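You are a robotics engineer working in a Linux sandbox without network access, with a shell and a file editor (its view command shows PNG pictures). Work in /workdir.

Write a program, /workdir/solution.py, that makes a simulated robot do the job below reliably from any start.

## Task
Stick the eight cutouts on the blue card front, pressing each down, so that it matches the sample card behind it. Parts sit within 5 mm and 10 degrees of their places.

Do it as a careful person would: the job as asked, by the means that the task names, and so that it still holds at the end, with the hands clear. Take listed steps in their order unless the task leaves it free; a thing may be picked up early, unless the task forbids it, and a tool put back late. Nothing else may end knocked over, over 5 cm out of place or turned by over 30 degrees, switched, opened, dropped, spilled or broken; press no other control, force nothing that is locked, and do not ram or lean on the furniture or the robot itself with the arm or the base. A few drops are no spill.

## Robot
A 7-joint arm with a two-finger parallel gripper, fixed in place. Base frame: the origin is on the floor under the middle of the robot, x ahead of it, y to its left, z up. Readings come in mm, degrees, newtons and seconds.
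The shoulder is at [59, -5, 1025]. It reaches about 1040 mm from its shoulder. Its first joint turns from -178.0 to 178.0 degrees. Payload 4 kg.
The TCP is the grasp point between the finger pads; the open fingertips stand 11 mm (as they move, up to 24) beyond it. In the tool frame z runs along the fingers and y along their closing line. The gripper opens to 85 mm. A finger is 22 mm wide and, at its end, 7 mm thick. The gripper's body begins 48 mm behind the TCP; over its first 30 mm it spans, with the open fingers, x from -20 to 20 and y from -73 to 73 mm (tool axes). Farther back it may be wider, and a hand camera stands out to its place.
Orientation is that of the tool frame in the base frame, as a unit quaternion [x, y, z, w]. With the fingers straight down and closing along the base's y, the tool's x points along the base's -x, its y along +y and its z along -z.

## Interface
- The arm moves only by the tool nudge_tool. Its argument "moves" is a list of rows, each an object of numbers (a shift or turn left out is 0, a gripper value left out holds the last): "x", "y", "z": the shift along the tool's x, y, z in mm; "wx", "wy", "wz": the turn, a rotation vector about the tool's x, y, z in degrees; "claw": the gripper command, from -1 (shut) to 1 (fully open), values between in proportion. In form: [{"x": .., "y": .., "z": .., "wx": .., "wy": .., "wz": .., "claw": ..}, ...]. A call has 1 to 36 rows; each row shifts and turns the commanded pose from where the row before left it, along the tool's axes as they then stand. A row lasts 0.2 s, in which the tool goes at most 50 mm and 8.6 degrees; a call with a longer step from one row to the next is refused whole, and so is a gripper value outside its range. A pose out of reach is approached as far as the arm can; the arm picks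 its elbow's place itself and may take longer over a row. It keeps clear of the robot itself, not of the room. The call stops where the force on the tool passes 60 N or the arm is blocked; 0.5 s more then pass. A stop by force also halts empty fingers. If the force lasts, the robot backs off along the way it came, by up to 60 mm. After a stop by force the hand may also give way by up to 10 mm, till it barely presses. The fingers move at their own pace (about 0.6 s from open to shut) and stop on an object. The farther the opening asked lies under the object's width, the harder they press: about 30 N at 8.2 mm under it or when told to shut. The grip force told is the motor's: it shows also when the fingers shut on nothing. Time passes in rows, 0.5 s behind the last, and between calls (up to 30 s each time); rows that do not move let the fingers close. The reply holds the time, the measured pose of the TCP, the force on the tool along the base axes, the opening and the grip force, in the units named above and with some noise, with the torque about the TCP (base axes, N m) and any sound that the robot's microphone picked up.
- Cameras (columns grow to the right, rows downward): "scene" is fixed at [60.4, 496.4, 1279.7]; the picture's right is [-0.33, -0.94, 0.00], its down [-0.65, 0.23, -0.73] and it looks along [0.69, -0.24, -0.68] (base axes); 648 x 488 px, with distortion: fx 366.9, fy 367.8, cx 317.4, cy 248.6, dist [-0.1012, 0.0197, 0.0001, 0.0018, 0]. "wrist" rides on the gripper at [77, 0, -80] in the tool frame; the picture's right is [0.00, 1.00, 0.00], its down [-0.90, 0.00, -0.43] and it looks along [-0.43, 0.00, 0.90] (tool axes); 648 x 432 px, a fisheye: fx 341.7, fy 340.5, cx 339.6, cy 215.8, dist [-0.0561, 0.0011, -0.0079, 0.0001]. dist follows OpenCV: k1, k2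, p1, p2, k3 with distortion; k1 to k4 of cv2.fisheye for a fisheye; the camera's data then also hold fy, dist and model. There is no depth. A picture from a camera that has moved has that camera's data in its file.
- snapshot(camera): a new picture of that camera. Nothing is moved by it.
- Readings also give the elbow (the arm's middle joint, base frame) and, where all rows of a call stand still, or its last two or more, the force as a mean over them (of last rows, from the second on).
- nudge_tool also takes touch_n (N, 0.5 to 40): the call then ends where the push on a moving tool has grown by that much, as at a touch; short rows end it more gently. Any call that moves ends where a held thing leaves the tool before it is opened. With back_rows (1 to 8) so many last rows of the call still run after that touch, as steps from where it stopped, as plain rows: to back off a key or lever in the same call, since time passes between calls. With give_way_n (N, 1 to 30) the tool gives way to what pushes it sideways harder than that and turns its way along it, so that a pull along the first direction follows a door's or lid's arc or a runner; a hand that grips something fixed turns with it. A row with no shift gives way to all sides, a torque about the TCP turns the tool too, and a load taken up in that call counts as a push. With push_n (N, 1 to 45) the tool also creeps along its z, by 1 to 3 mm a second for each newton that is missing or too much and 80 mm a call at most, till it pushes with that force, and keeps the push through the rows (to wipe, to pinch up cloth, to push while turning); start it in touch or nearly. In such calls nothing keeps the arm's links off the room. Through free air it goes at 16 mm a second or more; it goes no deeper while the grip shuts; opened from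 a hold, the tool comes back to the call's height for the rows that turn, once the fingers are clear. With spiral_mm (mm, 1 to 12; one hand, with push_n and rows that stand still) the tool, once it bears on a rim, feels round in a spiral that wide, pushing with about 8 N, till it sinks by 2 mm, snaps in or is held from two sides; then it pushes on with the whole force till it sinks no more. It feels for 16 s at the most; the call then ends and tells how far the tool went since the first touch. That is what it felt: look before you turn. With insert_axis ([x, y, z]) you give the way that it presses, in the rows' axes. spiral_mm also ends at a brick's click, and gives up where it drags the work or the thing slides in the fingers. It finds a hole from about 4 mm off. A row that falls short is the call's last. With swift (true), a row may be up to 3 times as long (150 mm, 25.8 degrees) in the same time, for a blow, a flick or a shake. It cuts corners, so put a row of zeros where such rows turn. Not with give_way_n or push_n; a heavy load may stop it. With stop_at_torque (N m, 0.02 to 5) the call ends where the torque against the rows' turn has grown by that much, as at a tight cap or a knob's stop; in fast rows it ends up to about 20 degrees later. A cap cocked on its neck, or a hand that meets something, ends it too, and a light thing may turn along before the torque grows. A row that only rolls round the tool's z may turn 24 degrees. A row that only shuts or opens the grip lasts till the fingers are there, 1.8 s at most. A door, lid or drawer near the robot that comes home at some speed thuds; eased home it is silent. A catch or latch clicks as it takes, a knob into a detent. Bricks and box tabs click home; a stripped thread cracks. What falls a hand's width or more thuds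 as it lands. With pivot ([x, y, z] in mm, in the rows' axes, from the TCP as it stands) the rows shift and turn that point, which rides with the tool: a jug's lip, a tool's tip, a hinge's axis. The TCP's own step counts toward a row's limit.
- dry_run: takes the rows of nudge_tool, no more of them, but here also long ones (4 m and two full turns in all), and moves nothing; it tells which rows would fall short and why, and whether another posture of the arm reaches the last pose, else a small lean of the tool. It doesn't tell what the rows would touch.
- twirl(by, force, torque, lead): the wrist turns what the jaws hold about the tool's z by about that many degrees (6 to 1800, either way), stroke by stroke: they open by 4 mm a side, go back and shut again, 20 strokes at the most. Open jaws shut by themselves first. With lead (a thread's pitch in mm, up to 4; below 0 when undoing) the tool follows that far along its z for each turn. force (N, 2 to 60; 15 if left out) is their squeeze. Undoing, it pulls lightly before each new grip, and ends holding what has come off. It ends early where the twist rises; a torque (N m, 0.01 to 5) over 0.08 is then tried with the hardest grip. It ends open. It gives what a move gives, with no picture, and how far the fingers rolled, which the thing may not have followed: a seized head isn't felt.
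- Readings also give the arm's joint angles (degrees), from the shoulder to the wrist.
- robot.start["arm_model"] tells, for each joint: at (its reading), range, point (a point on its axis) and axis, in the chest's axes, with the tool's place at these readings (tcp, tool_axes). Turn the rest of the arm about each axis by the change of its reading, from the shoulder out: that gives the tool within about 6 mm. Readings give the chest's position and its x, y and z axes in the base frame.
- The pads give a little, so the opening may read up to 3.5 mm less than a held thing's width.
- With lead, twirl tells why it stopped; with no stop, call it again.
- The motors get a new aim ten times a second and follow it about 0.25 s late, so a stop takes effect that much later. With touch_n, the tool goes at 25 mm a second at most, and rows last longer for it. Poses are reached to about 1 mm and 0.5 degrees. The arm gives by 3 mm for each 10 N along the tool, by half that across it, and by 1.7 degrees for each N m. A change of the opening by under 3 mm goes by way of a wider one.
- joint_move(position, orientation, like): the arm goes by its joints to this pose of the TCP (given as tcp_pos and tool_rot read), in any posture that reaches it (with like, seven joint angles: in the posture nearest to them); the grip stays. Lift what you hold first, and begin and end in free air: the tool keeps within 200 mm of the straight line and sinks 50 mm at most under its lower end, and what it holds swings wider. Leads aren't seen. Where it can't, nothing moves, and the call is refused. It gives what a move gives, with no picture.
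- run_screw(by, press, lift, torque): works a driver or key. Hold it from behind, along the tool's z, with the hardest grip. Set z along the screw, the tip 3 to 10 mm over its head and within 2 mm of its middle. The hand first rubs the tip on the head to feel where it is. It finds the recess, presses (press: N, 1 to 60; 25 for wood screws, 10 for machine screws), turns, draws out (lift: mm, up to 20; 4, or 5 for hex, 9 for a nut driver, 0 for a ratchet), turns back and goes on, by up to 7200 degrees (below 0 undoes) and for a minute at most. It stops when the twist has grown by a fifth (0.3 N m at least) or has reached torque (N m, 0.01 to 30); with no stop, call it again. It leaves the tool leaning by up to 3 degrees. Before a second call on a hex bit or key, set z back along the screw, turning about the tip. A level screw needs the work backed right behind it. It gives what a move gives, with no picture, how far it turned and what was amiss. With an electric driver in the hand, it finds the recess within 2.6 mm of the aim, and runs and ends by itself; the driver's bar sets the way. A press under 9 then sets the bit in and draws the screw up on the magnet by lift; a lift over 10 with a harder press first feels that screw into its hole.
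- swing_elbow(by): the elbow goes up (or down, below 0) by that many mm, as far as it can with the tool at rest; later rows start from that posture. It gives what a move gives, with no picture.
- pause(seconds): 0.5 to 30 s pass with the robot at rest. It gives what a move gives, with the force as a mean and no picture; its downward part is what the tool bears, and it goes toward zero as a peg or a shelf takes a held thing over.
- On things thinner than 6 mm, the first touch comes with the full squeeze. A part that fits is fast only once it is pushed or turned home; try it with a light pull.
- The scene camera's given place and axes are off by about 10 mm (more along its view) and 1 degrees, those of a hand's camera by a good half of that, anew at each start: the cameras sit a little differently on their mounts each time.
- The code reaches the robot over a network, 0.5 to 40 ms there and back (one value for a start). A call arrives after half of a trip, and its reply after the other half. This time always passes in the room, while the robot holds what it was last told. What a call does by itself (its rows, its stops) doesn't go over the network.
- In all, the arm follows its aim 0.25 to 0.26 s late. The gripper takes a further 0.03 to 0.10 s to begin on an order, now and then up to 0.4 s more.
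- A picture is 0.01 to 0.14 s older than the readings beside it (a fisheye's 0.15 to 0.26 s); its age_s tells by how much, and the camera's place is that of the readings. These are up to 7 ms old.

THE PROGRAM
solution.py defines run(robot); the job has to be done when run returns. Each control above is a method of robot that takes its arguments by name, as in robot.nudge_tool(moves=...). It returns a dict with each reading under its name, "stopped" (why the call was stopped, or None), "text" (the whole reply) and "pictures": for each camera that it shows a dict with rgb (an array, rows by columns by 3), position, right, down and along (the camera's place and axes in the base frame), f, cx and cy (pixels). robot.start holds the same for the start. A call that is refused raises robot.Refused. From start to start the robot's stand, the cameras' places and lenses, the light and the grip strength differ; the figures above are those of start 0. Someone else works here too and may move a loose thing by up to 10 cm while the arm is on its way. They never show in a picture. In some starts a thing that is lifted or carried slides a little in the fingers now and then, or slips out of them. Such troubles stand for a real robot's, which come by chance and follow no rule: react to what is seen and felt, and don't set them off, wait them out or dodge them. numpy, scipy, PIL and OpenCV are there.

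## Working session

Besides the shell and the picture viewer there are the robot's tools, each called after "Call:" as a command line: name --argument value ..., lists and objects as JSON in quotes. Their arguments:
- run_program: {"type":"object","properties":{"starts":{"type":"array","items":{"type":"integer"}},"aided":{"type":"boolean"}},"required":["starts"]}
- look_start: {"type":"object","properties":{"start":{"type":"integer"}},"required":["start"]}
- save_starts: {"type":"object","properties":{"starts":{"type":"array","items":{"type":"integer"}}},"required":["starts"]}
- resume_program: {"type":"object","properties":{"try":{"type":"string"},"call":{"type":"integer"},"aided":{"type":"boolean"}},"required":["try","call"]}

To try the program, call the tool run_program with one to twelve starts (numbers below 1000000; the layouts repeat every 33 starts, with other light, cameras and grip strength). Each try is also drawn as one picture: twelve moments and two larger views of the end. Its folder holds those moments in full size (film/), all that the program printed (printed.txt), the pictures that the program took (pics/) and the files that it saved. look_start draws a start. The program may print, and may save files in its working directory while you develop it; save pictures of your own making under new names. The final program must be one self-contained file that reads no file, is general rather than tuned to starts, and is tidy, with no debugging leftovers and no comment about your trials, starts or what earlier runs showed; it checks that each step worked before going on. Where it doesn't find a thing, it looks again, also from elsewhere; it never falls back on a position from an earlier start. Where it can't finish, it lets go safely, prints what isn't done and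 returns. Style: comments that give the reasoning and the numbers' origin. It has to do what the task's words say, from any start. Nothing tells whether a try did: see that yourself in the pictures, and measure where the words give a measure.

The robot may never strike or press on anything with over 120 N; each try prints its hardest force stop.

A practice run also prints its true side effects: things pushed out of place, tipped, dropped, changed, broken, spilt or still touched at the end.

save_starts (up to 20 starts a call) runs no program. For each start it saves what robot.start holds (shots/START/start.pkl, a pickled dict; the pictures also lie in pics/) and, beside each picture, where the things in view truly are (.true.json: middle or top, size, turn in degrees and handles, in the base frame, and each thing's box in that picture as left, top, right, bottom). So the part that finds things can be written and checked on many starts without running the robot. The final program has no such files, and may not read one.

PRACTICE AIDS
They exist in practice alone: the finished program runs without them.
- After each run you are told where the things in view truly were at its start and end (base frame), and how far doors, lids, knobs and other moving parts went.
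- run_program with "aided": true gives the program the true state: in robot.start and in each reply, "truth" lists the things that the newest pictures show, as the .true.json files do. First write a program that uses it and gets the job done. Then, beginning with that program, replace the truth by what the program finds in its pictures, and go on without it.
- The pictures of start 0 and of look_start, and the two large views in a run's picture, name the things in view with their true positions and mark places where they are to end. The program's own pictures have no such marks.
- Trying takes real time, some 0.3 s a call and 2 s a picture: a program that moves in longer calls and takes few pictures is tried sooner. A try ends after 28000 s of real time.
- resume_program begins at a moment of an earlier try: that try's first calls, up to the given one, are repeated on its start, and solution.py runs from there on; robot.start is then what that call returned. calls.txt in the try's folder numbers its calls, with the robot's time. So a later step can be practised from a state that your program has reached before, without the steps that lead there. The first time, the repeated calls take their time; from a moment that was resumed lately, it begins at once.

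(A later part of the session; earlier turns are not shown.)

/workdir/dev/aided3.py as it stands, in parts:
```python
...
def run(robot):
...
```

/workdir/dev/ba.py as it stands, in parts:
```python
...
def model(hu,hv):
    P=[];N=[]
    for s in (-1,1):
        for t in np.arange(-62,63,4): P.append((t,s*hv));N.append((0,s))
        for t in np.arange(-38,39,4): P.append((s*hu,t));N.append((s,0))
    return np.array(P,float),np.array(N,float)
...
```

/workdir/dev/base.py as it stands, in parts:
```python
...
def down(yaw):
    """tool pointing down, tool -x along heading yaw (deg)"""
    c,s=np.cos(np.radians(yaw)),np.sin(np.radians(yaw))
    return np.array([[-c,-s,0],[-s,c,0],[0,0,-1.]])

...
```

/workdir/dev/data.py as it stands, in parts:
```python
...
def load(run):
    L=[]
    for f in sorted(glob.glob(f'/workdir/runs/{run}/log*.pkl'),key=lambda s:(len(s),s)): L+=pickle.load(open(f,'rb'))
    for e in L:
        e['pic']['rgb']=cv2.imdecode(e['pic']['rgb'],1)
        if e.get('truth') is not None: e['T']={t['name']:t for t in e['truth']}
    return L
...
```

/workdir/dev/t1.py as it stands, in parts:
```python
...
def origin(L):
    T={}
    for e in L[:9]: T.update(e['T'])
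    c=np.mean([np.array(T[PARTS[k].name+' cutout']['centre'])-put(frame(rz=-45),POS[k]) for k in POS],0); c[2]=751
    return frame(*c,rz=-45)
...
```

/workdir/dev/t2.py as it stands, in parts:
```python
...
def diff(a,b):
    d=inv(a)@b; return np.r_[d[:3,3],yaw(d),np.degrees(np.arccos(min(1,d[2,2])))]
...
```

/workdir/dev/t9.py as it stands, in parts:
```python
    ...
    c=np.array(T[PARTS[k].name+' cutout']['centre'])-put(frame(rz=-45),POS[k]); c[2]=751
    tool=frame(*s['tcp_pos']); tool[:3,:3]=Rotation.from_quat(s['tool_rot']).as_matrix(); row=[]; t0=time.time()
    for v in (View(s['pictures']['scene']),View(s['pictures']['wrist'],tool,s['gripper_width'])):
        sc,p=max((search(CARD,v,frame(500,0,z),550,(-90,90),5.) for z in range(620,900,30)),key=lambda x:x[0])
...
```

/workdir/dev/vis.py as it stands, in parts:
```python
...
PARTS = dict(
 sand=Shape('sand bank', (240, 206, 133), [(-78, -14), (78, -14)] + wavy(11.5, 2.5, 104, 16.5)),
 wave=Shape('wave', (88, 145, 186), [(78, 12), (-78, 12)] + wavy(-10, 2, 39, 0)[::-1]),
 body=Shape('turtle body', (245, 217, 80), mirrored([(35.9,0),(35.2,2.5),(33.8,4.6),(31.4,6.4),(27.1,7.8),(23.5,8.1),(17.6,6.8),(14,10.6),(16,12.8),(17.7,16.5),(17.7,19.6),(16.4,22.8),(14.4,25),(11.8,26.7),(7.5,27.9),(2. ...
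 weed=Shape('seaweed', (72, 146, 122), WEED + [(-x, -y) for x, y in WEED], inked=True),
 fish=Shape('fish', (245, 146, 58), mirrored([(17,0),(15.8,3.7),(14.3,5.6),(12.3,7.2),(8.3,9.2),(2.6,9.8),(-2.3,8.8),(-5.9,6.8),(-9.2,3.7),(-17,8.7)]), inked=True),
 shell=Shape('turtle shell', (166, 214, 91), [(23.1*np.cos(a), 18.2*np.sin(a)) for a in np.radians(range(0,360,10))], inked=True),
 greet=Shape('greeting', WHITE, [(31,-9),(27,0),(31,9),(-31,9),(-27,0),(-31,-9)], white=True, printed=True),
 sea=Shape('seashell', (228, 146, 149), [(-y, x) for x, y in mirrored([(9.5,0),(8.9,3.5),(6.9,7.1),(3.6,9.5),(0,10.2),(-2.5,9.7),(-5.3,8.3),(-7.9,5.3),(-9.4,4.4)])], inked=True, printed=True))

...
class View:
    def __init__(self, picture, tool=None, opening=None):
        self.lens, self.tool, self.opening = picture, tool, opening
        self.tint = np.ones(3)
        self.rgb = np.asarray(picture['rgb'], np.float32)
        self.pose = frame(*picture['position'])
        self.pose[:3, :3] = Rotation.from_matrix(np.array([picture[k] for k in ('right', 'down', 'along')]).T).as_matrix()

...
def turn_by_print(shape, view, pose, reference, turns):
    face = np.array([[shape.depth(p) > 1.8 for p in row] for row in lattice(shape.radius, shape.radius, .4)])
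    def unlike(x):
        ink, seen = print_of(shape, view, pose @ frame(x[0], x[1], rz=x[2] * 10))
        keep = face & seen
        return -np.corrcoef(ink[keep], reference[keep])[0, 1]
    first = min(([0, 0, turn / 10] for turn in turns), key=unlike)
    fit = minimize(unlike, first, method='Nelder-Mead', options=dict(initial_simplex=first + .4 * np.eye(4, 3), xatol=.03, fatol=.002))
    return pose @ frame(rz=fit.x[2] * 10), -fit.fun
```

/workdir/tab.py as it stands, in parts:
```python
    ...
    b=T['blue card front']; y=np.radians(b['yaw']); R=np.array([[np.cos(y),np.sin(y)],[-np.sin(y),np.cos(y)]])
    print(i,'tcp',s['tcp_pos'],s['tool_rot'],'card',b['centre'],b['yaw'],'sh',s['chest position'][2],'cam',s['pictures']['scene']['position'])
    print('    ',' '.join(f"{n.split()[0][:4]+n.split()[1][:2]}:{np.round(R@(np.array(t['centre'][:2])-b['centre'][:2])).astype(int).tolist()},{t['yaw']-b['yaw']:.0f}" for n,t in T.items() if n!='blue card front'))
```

```bash
cd /workdir; python - <<'E'
import pickle,numpy as np
S=[pickle.load(open(f'shots/{i}/start.pkl','rb')) for i in range(40)]
print(np.ptp([s['chest position'] for s in S],axis=0), np.min([s['tcp_pos'] for s in S],0),np.max([s['tcp_pos'] for s in S],0))
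m=S[0]['arm_model']; print(np.round(m['point']),m['tcp'],m['range'])
E
cat > dev/sol.py <<'E'
"""Stick the eight cutouts on the blue card front so that it matches the sample card.

The program knows what the card and the cutouts look like, but not where anything is. It
  1. finds the card, feels its height and calibrates the wrist camera on its border,
  2. reads the place of every cutout from the sample card,
  3. lays the cutouts, lower layer first: it measures each where it lies, in the hand and
     after letting go, lays it anew if it is off or has fallen, and presses it down,
  4. checks the finished card and mends what is off.

Lengths are in mm, angles in degrees and forces in N. A pose is a 4 x 4 matrix. A flat thing's
pose is the middle of its top face, with x to the right and y upward in its artwork.
"""
import itertools

import cv2
import numpy as np
from numpy.linalg import inv, norm
from scipy import fft
from scipy.ndimage import gaussian_filter1d
from scipy.optimize import least_squares, minimize
from scipy.spatial.transform import Rotation

UP = np.array([0., 0., 1.])
THICK = 6.              # the foam of the cutouts
PAD = 11.               # half the width of a finger
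GAP = 6.                # room between a cutout and each finger on the way down
HOVER = 22.             # height over the grip or the place at which the hand stops to look
PRESS = 12.             # a firm fingertip's push, a tenth of what is allowed
GOOD = 2.3, 4.5         # a cutout is laid anew beyond this: about half the task's 5 mm, 10 degrees
PASS = 4., 8.           # the task's limits less what the measurement may be off by


class Unfinished(Exception):
    """The job can't go on."""


class Dropped(Exception):
    """The cutout has left the fingers."""


# ---------------------------------------------------------------- geometry

def frame(x=0, y=0, z=0, rx=0, ry=0, rz=0):
    """The pose with this position and rotation vector."""
    pose = np.eye(4)
    pose[:3, :3] = Rotation.from_rotvec([rx, ry, rz], degrees=True).as_matrix()
    pose[:3, 3] = x, y, z
    return pose


def put(pose, points):
    """Points (x, y) or (x, y, z) of a pose's frame, in the frame around it."""
    points = np.asarray(points, float)
    return points @ pose[:3, :points.shape[-1]].T + pose[:3, 3]


def yaw(pose):
    return np.degrees(np.arctan2(pose[1, 0], pose[0, 0]))


def level(pose):
    return frame(*pose[:3, 3], rz=yaw(pose))


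def lattice(reach, step):
    """A square of points (x, y) round the origin."""
    row = step * np.arange(-(reach // step), reach // step + 1)
    return np.stack(np.meshgrid(row, row), -1)


# ---------------------------------------------------------------- what the things look like

class Shape:
    """A flat thing: its colour, its outline (anticlockwise) and how it can be held.

    grips: (x, y, direction of closing), the best first.
    inked: a dark line runs just inside the rim and must not be taken for it.
    white: the top looks like the cut sides, so the rim that shows is partly the lower one.
    twofold: the outline is the same after half a turn.
    printed: the outline says too little about the turn, so the print has to tell it.
    """

    def __init__(self, name, colour, corners, grips=(),
                 inked=False, white=False, twofold=False, printed=False):
        self.name, self.colour, self.grips = name, np.array(colour, float), grips
        self.inked, self.white, self.twofold, self.printed = inked, white, twofold, printed
        self.corners = np.array(corners, np.float32)
        self.area = cv2.contourArea(self.corners)
        self.radius = float(norm(self.corners, axis=1).max())
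        loop = np.vstack([self.corners, self.corners[:1]])
        way = np.r_[0, np.cumsum(norm(np.diff(loop, axis=0), axis=1))]
        at = np.linspace(0, way[-1], int(min(200, way[-1])), endpoint=False)
        behind, self.rim, ahead = (
            np.stack([np.interp((at + step) % way[-1], way, c) for c in loop.T], -1)
            for step in (-.8, 0, .8))
        self.normals = (ahead - behind)[:, ::-1] * [1, -1] / norm(ahead - behind, axis=1)[:, None]
        grid = lattice(self.radius, np.sqrt(self.area / 500)).reshape(-1, 2)
        self.inner = grid[self.depth(grid) > 2]

    def depth(self, points):
        """How far inside the outline the points are."""
        points = np.asarray(points)
        return np.reshape([cv2.pointPolygonTest(self.corners, (float(x), float(y)), True)
                           for x, y in points[..., :2].reshape(-1, 2)], points.shape[:-1])


def mirrored(half):
    return half + [(x, -y) for x, y in half[::-1] if y]


def wavy(middle, height, period, crest):
    return [(x, middle + height * np.cos(2 * np.pi * (x - crest) / period))
            for x in range(78, -79, -3)]


# Outlines are traced from close pictures, to about 0.3 mm; colours are RGB in middling light.
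WHITE = np.array([240., 233., 210.])
BODY = [(35.9, 0), (35.2, 2.5), (33.8, 4.6), (31.4, 6.4), (27.1, 7.8), (23.5, 8.1), (17.6, 6.8),
        (14, 10.6), (16, 12.8), (17.7, 16.5), (17.7, 19.6), (16.4, 22.8), (14.4, 25), (11.8, 26.7),
        (7.5, 27.9), (2.6, 28.7), (-1.1, 28), (-.8, 25.8), (1.4, 23.1), (2.7, 19), (1.4, 17.8),
        (-5, 18.3), (-12, 17.5), (-16, 16.3), (-20, 20.2), (-22.8, 21.5), (-27.2, 22.6),
        (-31, 22.3), (-32.1, 19.8), (-31.4, 15.4), (-29, 10.9), (-26.2, 7.4), (-28, 3.3), (-36, 0)]
WEED = [(.1, -24.5), (2, -23.9), (4, -22.8), (5.9, -19.6), (5.7, -16.1), (4.4, -9.7), (4.5, -5.9),
        (6.9, .9), (7.7, 4.3), (7.9, 7.3), (7.4, 13.1), (5.6, 20.5), (3.3, 23.4)]
FISH = [(17, 0), (15.8, 3.7), (14.3, 5.6), (12.3, 7.2), (8.3, 9.2), (2.6, 9.8), (-2.3, 8.8),
        (-5.9, 6.8), (-9.2, 3.7), (-17, 8.7)]
SEASHELL = [(9.5, 0), (8.9, 3.5), (6.9, 7.1), (3.6, 9.5), (0, 10.2), (-2.5, 9.7), (-5.3, 8.3),
            (-7.9, 5.3), (-9.4, 4.4)]
STRIP_GRIPS = [(0, 0, 90), (20, 0, 90), (-20, 0, 90), (40, 0, 90), (-40, 0, 90)]


def cutouts():
    return [
        Shape('sand bank', (240, 206, 133), [(-78, -14), (78, -14)] + wavy(11.5, 2.5, 104, 16.5),
              STRIP_GRIPS),
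        Shape('wave', (88, 145, 186), [(78, 12), (-78, 12)] + wavy(-10, 2, 39, 0)[::-1],
              STRIP_GRIPS),
        # Head to tail first: on the card its flippers leave no room for a finger.
        Shape('turtle body', (245, 217, 80), mirrored(BODY), [(0, 0, 0), (2, 0, 90)], inked=True),
        # Held by one bend it lies on the pads at three points; held in the middle it twists.
        Shape('seaweed', (72, 146, 122), WEED + [(-x, -y) for x, y in WEED],
              [(0, -9.5, -3), (0, 9.5, -3), (0, 0, 90)], inked=True, twofold=True),
        Shape('fish', (245, 146, 58), mirrored(FISH), [(0, 0, 90), (0, 0, 0), (9, 0, 90)],
              inked=True),
        Shape('turtle shell', (166, 214, 91),
              [(23.1 * np.cos(a), 18.2 * np.sin(a)) for a in np.radians(range(0, 360, 10))],
              [(0, 0, 90), (0, 0, 0), (0, 0, 45), (0, 0, 135)], inked=True, twofold=True),
        Shape('greeting', WHITE, mirrored([(27, 0), (31, 9), (-31, 9), (-27, 0)]),
              [(0, 0, 90), (16, 0, 90), (-16, 0, 90), (0, 0, 0)],
              white=True, twofold=True, printed=True),
        Shape('seashell', (228, 146, 149), [(-y, x) for x, y in mirrored(SEASHELL)],
              [(0, 0, 0), (0, 0, 90), (0, 0, 45), (0, 0, 135)], inked=True, printed=True)]


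# The card is 178 x 127 mm. Bare, it shows best by its blue face; with cutouts on it, by its white
# border, which is 4.7 mm wide at the short sides (at the long ones the strips hide its inner rim).
FACE = Shape('card', (180, 212, 210), mirrored([(89, 63.5), (-89, 63.5)]))
BORDER = Shape('card', WHITE, FACE.corners)
BORDER.inner = FACE.rim - 2 * FACE.normals
SIDES = np.array(list(itertools.product((-1, 1), range(-54, 55, 3))))
BORDER.rim = np.vstack([FACE.rim, SIDES * [84.3, 1]])
BORDER.normals = np.vstack([FACE.normals, SIDES * [-1, 0]])


# ---------------------------------------------------------------- seeing

def tip(opening):
    """How far the fingertips stand beyond the TCP: they swing on 57 mm links, from 11 to 24 mm."""
    return np.sqrt(57 ** 2 - ((opening - 12) / 2) ** 2) - 32.85


class View:
    """A picture, its camera and what stands in the way in it: the fingers and the sample."""

    def __init__(self, picture, tool=None, opening=None):
        self.lens, self.tool, self.opening = picture, tool, opening
        self.rgb = np.asarray(picture['rgb'], np.float32)
        self.pose = frame(*picture['position'])
        axes = np.array([picture[axis] for axis in ('right', 'down', 'along')]).T
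        self.pose[:3, :3] = Rotation.from_matrix(axes).as_matrix()
        self.tint, self.sample = np.ones(3), None

    def project(self, points, camera=None):
        camera = self.pose if camera is None else camera
        lens, k = self.lens, self.lens['dist']
        ray = (points - camera[:3, 3]) @ camera[:3, :3]
        aside = np.hypot(ray[..., 0], ray[..., 1]) + 1e-9
        # Beyond 1.1 rad a point is outside either picture, and the lens formulas fold back.
        angle = np.minimum(np.arctan2(aside, ray[..., 2]), 1.1)
        if lens.get('model') == 'fisheye':
            radius = angle * np.polyval([*k[::-1], 1], angle ** 2)
        else:
            radius = np.tan(angle) * np.polyval([k[1], k[0], 1], np.tan(angle) ** 2)
        flat = ray[..., :2] * (radius / aside)[..., None]
        return flat * [lens['f'], lens['fy']] + [lens['cx'], lens['cy']]

    def colours(self, points):
        pixels = self.project(points).astype(np.float32)
        found = cv2.remap(self.rgb, pixels.reshape(len(pixels), -1, 2), None, cv2.INTER_CUBIC,
                          borderMode=cv2.BORDER_REPLICATE)
        return np.clip(found.reshape(*pixels.shape[:-1], 3), 0, 255)

    def rays(self, pose, points):
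        """The camera's place and its rays to the points, in the frame of a pose."""
        eye = put(inv(pose), self.pose[:3, 3])
        return eye, np.moveaxis(put(inv(pose), points) - eye, -1, 0)

    def sees(self, points):
        pixels = self.project(points)
        seen = ((pixels > 1) & (pixels < np.array(self.rgb.shape[1::-1]) - 2)).all(-1)
        if self.tool is not None:
            # The fisheye's picture is a disc.
            seen &= norm(pixels - [self.lens['cx'], self.lens['cy']], axis=-1) < .94 * self.lens['f']
            # A ray is blocked where it crosses the fingers' slab above their tips and outside
            # their gap; their outer side flares toward the knuckles.
            eye, (x, y, z) = self.rays(self.tool, points)
            depth, half = tip(self.opening) + 1 - eye[2], self.opening / 2
            enter, leave = ((eye[0] + side * (PAD + 1)) / np.maximum(-x, 1e-6) for side in (-1, 1))
            leave = np.minimum(np.minimum(leave, 1), depth / np.maximum(z, 1e-6))
            seen &= ~((enter < leave) & (abs(eye[1] + leave * y) > half - 1)
                      & (abs(eye[1] + enter * y) < half + 12 + 1.5 * (depth - enter * z)))
        if self.sample is not None:
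            # The cutouts on the sample must never be taken for loose ones.
            eye, (x, y, z) = self.rays(self.sample, points)
            hit = (THICK - eye[2]) / np.minimum(z, -1e-6)
            seen &= ~((hit < 1) & (abs(eye[0] + hit * x) < 95) & (abs(eye[1] + hit * y) < 70))
        return seen


def colour_match(rgb, colour):
    """1 where a pixel may be this colour, from deep shade to overexposure, falling off to 0."""
    seen, own = np.log(rgb + 10), np.log(colour + 10)
    trust = np.where(rgb > 250, .01, 1)
    gain = np.clip((trust * (seen - own)).sum(-1) / trust.sum(-1), np.log(.3), np.log(1.4))
    off = seen - np.minimum(own + gain[..., None], np.log(265))
    # The most alike of the cutouts' colours are about 0.3 apart in these units.
    return np.exp(-(off ** 2).sum(-1) / (2 * .13 ** 2))


def search(shape, view, plane, reach, turn, grain):
    """The best score and pose of a shape on a plane, within +-reach and +-turn of its origin.

    Half the score is for the colour inside, half for edges that run along the outline.
    """
    margin = int(shape.radius / grain) + 2
    grid = lattice(reach + margin * grain, grain)
    points = put(plane, grid)
    rgb = view.colours(points)
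    logs = cv2.GaussianBlur(np.log(rgb + 10), (0, 0), .8)
    logs -= .6 * logs.mean(-1, keepdims=True)           # hue counts for more than shade
    slope = np.gradient(logs, axis=1) + 1j * np.gradient(logs, axis=0)
    # Squaring makes light-to-dark and dark-to-light alike; 0.015 is about the wood's grain.
    edges = (slope ** 2).sum(-1) / ((abs(slope) ** 2).sum(-1) + .015 ** 2)
    layers = [colour_match(rgb, shape.colour * view.tint), edges.real, edges.imag]
    size = (fft.next_fast_len(len(grid), real=True),) * 2
    layers = fft.rfft2(np.array(layers, np.float32) * view.sees(points), size)
    steps = int(turn / min(15, np.degrees(2.5 * grain / shape.radius)) + .9)
    best = -1, plane
    for angle in np.linspace(-turn, turn, 2 * steps + 1):
        spin = frame(rz=angle)[:2, :2].T
        along = (shape.normals @ spin @ [1, 1j]) ** 2
        stencil = np.zeros((3, *size), np.float32)
        for layer, spots, weights in zip(stencil, (shape.inner, shape.rim, shape.rim),
                                         (1, along.real, along.imag)):
            column, row = np.round(spots @ spin / grain).astype(int).T
            np.add.at(layer, (-row, -column), weights / len(spots) / 2)
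        scores = fft.irfft2((layers * fft.rfft2(stencil)).sum(0), size)
        inside = slice(margin, len(grid) - margin)
        _, score, _, (column, row) = cv2.minMaxLoc(scores[inside, inside])
        if score > best[0]:
            best = score, plane @ frame(*grid[row + margin, column + margin], rz=angle)
    return best


class Edges:
    """Where a view shows the rim of a shape, looked for within +-span of a pose."""

    def __init__(self, shape, view, pose, span):
        flat = np.zeros(len(shape.rim))
        rim, out = np.c_[shape.rim, flat], np.c_[shape.normals, flat]
        along = np.cross(UP, out)
        if shape.white:
            rim[((put(inv(pose), view.pose[:3, 3]) - rim) * out).sum(1) > 0, 2] = -THICK
        seen = view.sees(put(pose, rim - out)) & view.sees(put(pose, rim + 1.5 * out))
        inner = put(pose, shape.inner)
        shown = view.sees(inner)
        own = np.median(view.colours(inner[shown]), axis=0) + 1 if shown.any() else shape.colour
        hue = WHITE / norm(WHITE) if shape is BORDER else own / norm(own)

        # The rim is where the colour most quickly gets unlike the thing's own, going outward.
        steps = np.arange(-span - 1, span + 1.01, .2)
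        lines = rim[:, None] + steps[:, None] * out[:, None]
        rgb = np.mean([view.colours(put(pose, lines + s * along[:, None])) for s in (-.5, 0, .5)], 0)
        light = rgb @ hue
        unlike = norm(rgb - light[..., None] * hue, axis=-1) - (.1 if shape.inked else .35) * light
        rise = gaussian_filter1d(unlike / norm(own), 2, axis=1, order=1) / .2
        rise *= np.exp(-(steps / span) ** 2 / 2)
        best = rise[:, 2:-2].argmax(1) + 2
        before, peak, after = (rise[np.arange(len(rim)), best + i] for i in (-1, 0, 1))
        offset = steps[best] + .1 * (before - after) / np.minimum(before - 2 * peak + after, -1e-9)
        good = seen & (peak > .012) & (peak > before) & (peak > after)      # 0.012: over the noise

        def pixels(shift):
            return view.project(put(pose, (rim + shift)[good]))

        across = (pixels(.1 * along) - pixels(0))[:, ::-1] * [1, -1]
        self.across = across / ((pixels(out) - pixels(0)) * across).sum(1)[:, None]
        self.view, self.rim, self.found = view, rim[good], pixels(offset[:, None] * out)
        # A thing that is mostly hidden must not pass as a good fit.
        self.expected = max(seen.sum(), len(rim) * .45)

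    def misfit(self, pose, camera=None):
        """How far outside the outline at this pose each piece of rim was seen, in mm."""
        shown = self.view.project(put(pose, self.rim), camera)
        return ((self.found - shown) * self.across).sum(1)


def robust_fit(errors, x, slack, scale):
    """Least squares that discounts errors over scale and ties x to 0 within about slack."""
    for _ in range(4):
        weight = 1 / np.sqrt(1 + (errors(x) / scale) ** 2)
        x = least_squares(lambda x: np.r_[errors(x) * weight, x / slack], x, max_nfev=4).x
    return x


def refine(shape, views, guess, slack, spans=(4, 2.5, 1.5)):
    """The pose that best fits the rim in the views, and the share of the rim that agrees with it."""
    def errors(x):
        return np.concatenate([e.misfit(guess @ frame(*x)) for e in edges])

    x = np.zeros(6)
    for span in spans:
        edges = [Edges(shape, view, guess @ frame(*x), span) for view in views]
        x = robust_fit(errors, x, np.array(slack), span / 5)
    return guess @ frame(*x), (abs(errors(x)) < .6).sum() / sum(e.expected for e in edges)


def detect(part, view, guess, reach, turn=180):
    """How well (0 if not at all) a view shows a cutout near a guess, and its pose there."""
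    # A twofold cutout keeps the nearer of its two turns, so it is never laid upside down.
    turn = min(turn, 90) if part.twofold else turn
    _, pose = search(part, view, guess, reach, turn, 1 + part.radius / 100)
    pose, share = refine(part, [view], pose, (5, 5, 1, 2, 2, 15))
    inner = put(pose, part.inner)
    inner = inner[view.sees(inner)]
    if share < .6 or len(inner) < 10:
        return 0, pose
    colour = np.median(colour_match(view.colours(inner), part.colour * view.tint))
    return (share + colour if colour > .35 else 0), pose


def print_of(part, view, pose):
    """The fine print on a cutout's face, freed from shading, and where it can be seen."""
    points = put(pose, lattice(part.radius, .4))
    light = np.log(view.colours(points).mean(-1) + 10)
    return cv2.GaussianBlur(light, (0, 0), .8) - cv2.GaussianBlur(light, (0, 0), 3), view.sees(points)


def turn_by_print(part, view, pose, model):
    """How well the print matches the model from the sample, and the pose turned to match it."""
    face = part.depth(lattice(part.radius, .4)) > 1.8
    face &= print_of(part, view, pose)[1]
    if face.sum() < 100:
        return 0, pose

    def unlike(x):                                      # x: two shifts and tens of degrees
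        ink = print_of(part, view, pose @ frame(x[0], x[1], rz=10 * x[2]))[0]
        return -np.nan_to_num(np.corrcoef(ink[face], model[face])[0, 1])

    first = min(([0, 0, turn] for turn in range(0, 36, 18 if part.twofold else 1)), key=unlike)
    fit = minimize(unlike, first, method='Nelder-Mead',
                   options=dict(initial_simplex=first + .4 * np.eye(4, 3), xatol=.03, fatol=.002))
    return -fit.fun, pose @ frame(rz=10 * fit.x[2])


def crossing(views, poses):
    """Where the cameras' rays to the poses' middles cross."""
    eyes = [view.pose[:3, 3] for view in views]
    rays = [pose[:3, 3] - eye for pose, eye in zip(poses, eyes)]
    aside = [np.eye(3) - np.outer(ray, ray) / (ray @ ray) for ray in rays]
    return np.linalg.lstsq(np.vstack(aside), np.concatenate([a @ e for a, e in zip(aside, eyes)]))[0]


# ---------------------------------------------------------------- moving

# Leans of the hand about its closing line, the smallest first. Leaning outward brings the wrist
# nearer to the shoulder and keeps both fingertips at one height.
PITCHES = sorted(range(-30, 31, 2), key=abs)


def hand(position, angles):
    """The tool's pose. At angles (heading, 0, 0) the fingers point down and close across the
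    heading, with the camera behind them; then come pitch and roll."""
    heading, pitch, roll = angles
    return frame(*position, rz=heading) @ frame(rx=roll) @ frame(ry=180 + pitch)


class Arm:
    def __init__(self, robot):
        self.robot, self.held = robot, None
        self.shoulder = np.add(robot.start['chest position'], [59, -5, 0])
        self.note(robot.start)
        self.angles, self.aim = np.zeros(3), self.tool

    def note(self, reply):
        self.position, self.opening = np.array(reply['tcp_pos'], float), reply['gripper_width']
        self.tool = frame(*self.position, *Rotation.from_quat(reply['tool_rot']).as_rotvec(degrees=True))
        # With nothing between them the fingers close on to 9 mm under the held width.
        if self.held and (self.opening < self.held - 6 or 'left the tool' in (reply['stopped'] or '')):
            self.held, self.aim = None, self.tool
            raise Dropped
        return reply

    def bearing(self, position):
        x, y, _ = position - self.shoulder
        return np.degrees(np.arctan2(y, x))

    def heading(self, wanted, position):
        """The nearest heading that the last joint allows there, and how far off that is.

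        That joint is at its middle when the hand heads for the shoulder. Of its 175 degrees
        either way, 25 are left for what the elbow's swing adds."""
        middle = self.bearing(position) - 180
        turn = (wanted - middle + 180) % 360 - 180
        return middle + np.clip(turn, -150, 150), max(abs(turn) - 150, 0)

    def reaches(self, position, angles):
        """The wrist is 310 mm behind the TCP and gets 730 mm from the shoulder, arm stretched."""
        return norm(put(hand(position, angles), [0, 0, -310]) - self.shoulder) < 722

    def unfold(self, position, heading):
        """Go there in the plain elbow-up posture, which heading() and reaches() count on."""
        bearing, self.angles = self.bearing(position), np.array([heading, 0, 0])
        self.note(self.robot.joint_move(
            position=position.tolist(),
            orientation=Rotation.from_matrix(hand(position, self.angles)[:3, :3]).as_quat().tolist(),
            like=[float(q) for q in (bearing, 35, 0, 70, 0, 75, 180 - bearing + heading)]))
        self.aim = self.tool

    def go(self, position, angles=None, opening=None, step=30., rest=2, **options):
        """Move in a straight line; True if the arm was stopped on the way."""
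        angles = self.angles if angles is None else np.array(angles, float)
        start, turned = self.position, self.angles
        count = int(max(norm(position - start) / step, abs(angles - turned).sum() / 7)) + 1
        # Shifts start from the measured place. Turns start from the commanded one: chasing the
        # last half degree would only work the play in the joints.
        last = self.aim.copy()
        last[:3, 3] = start
        path, rows = [], []
        for share in np.linspace(0, 1, count + 1)[1:]:
            goal = hand(start + share * (position - start), turned + share * (angles - turned))
            change = inv(last) @ goal
            turn = Rotation.from_matrix(change[:3, :3]).as_rotvec(degrees=True)
            # A row turns 8.6 degrees at most, which matters if the last move fell short.
            parts = int(norm(turn) / 8) + 1
            for _ in range(parts - 1):
                last = last @ frame(0, 0, 0, *turn / parts)
                rows.append(np.r_[0, 0, 0, turn / parts])
                path.append(last)
            rows.append(np.r_[(inv(last) @ goal)[:3, 3], turn / parts])
            path.append(goal)
            last = goal
        rows = [dict(zip(('x', 'y', 'z', 'wx', 'wy', 'wz'), row.tolist())) for row in rows]
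        rows += [{'x': 0.}] * rest
        if opening is not None:
            rows[0]['claw'] = claw(opening)
        return self.run(rows, turned, angles, last, options)
E
```

```text
[0.4 0.4 0.5] [  72.4 -135.4  985.1] [ 542.5  453.7 1091.3]
[[  60.    0. -128.]
 [  59.   -5.    0.]
 [ 138.  -22.  194.]
 [ 214.  -26.  391.]
 [ 363.  104.  325.]
 [ 440.  169.  290.]
 [ 440.  169.  123.]] [439.7, 168.8, -19.0] [[-175.0, 175.0], [-126.0, 126.0], [-175.0, 175.0], [2.0, 145.0], [-175.0, 175.0], [-117.0, 117.0], [-175.0, 175.0]]
```

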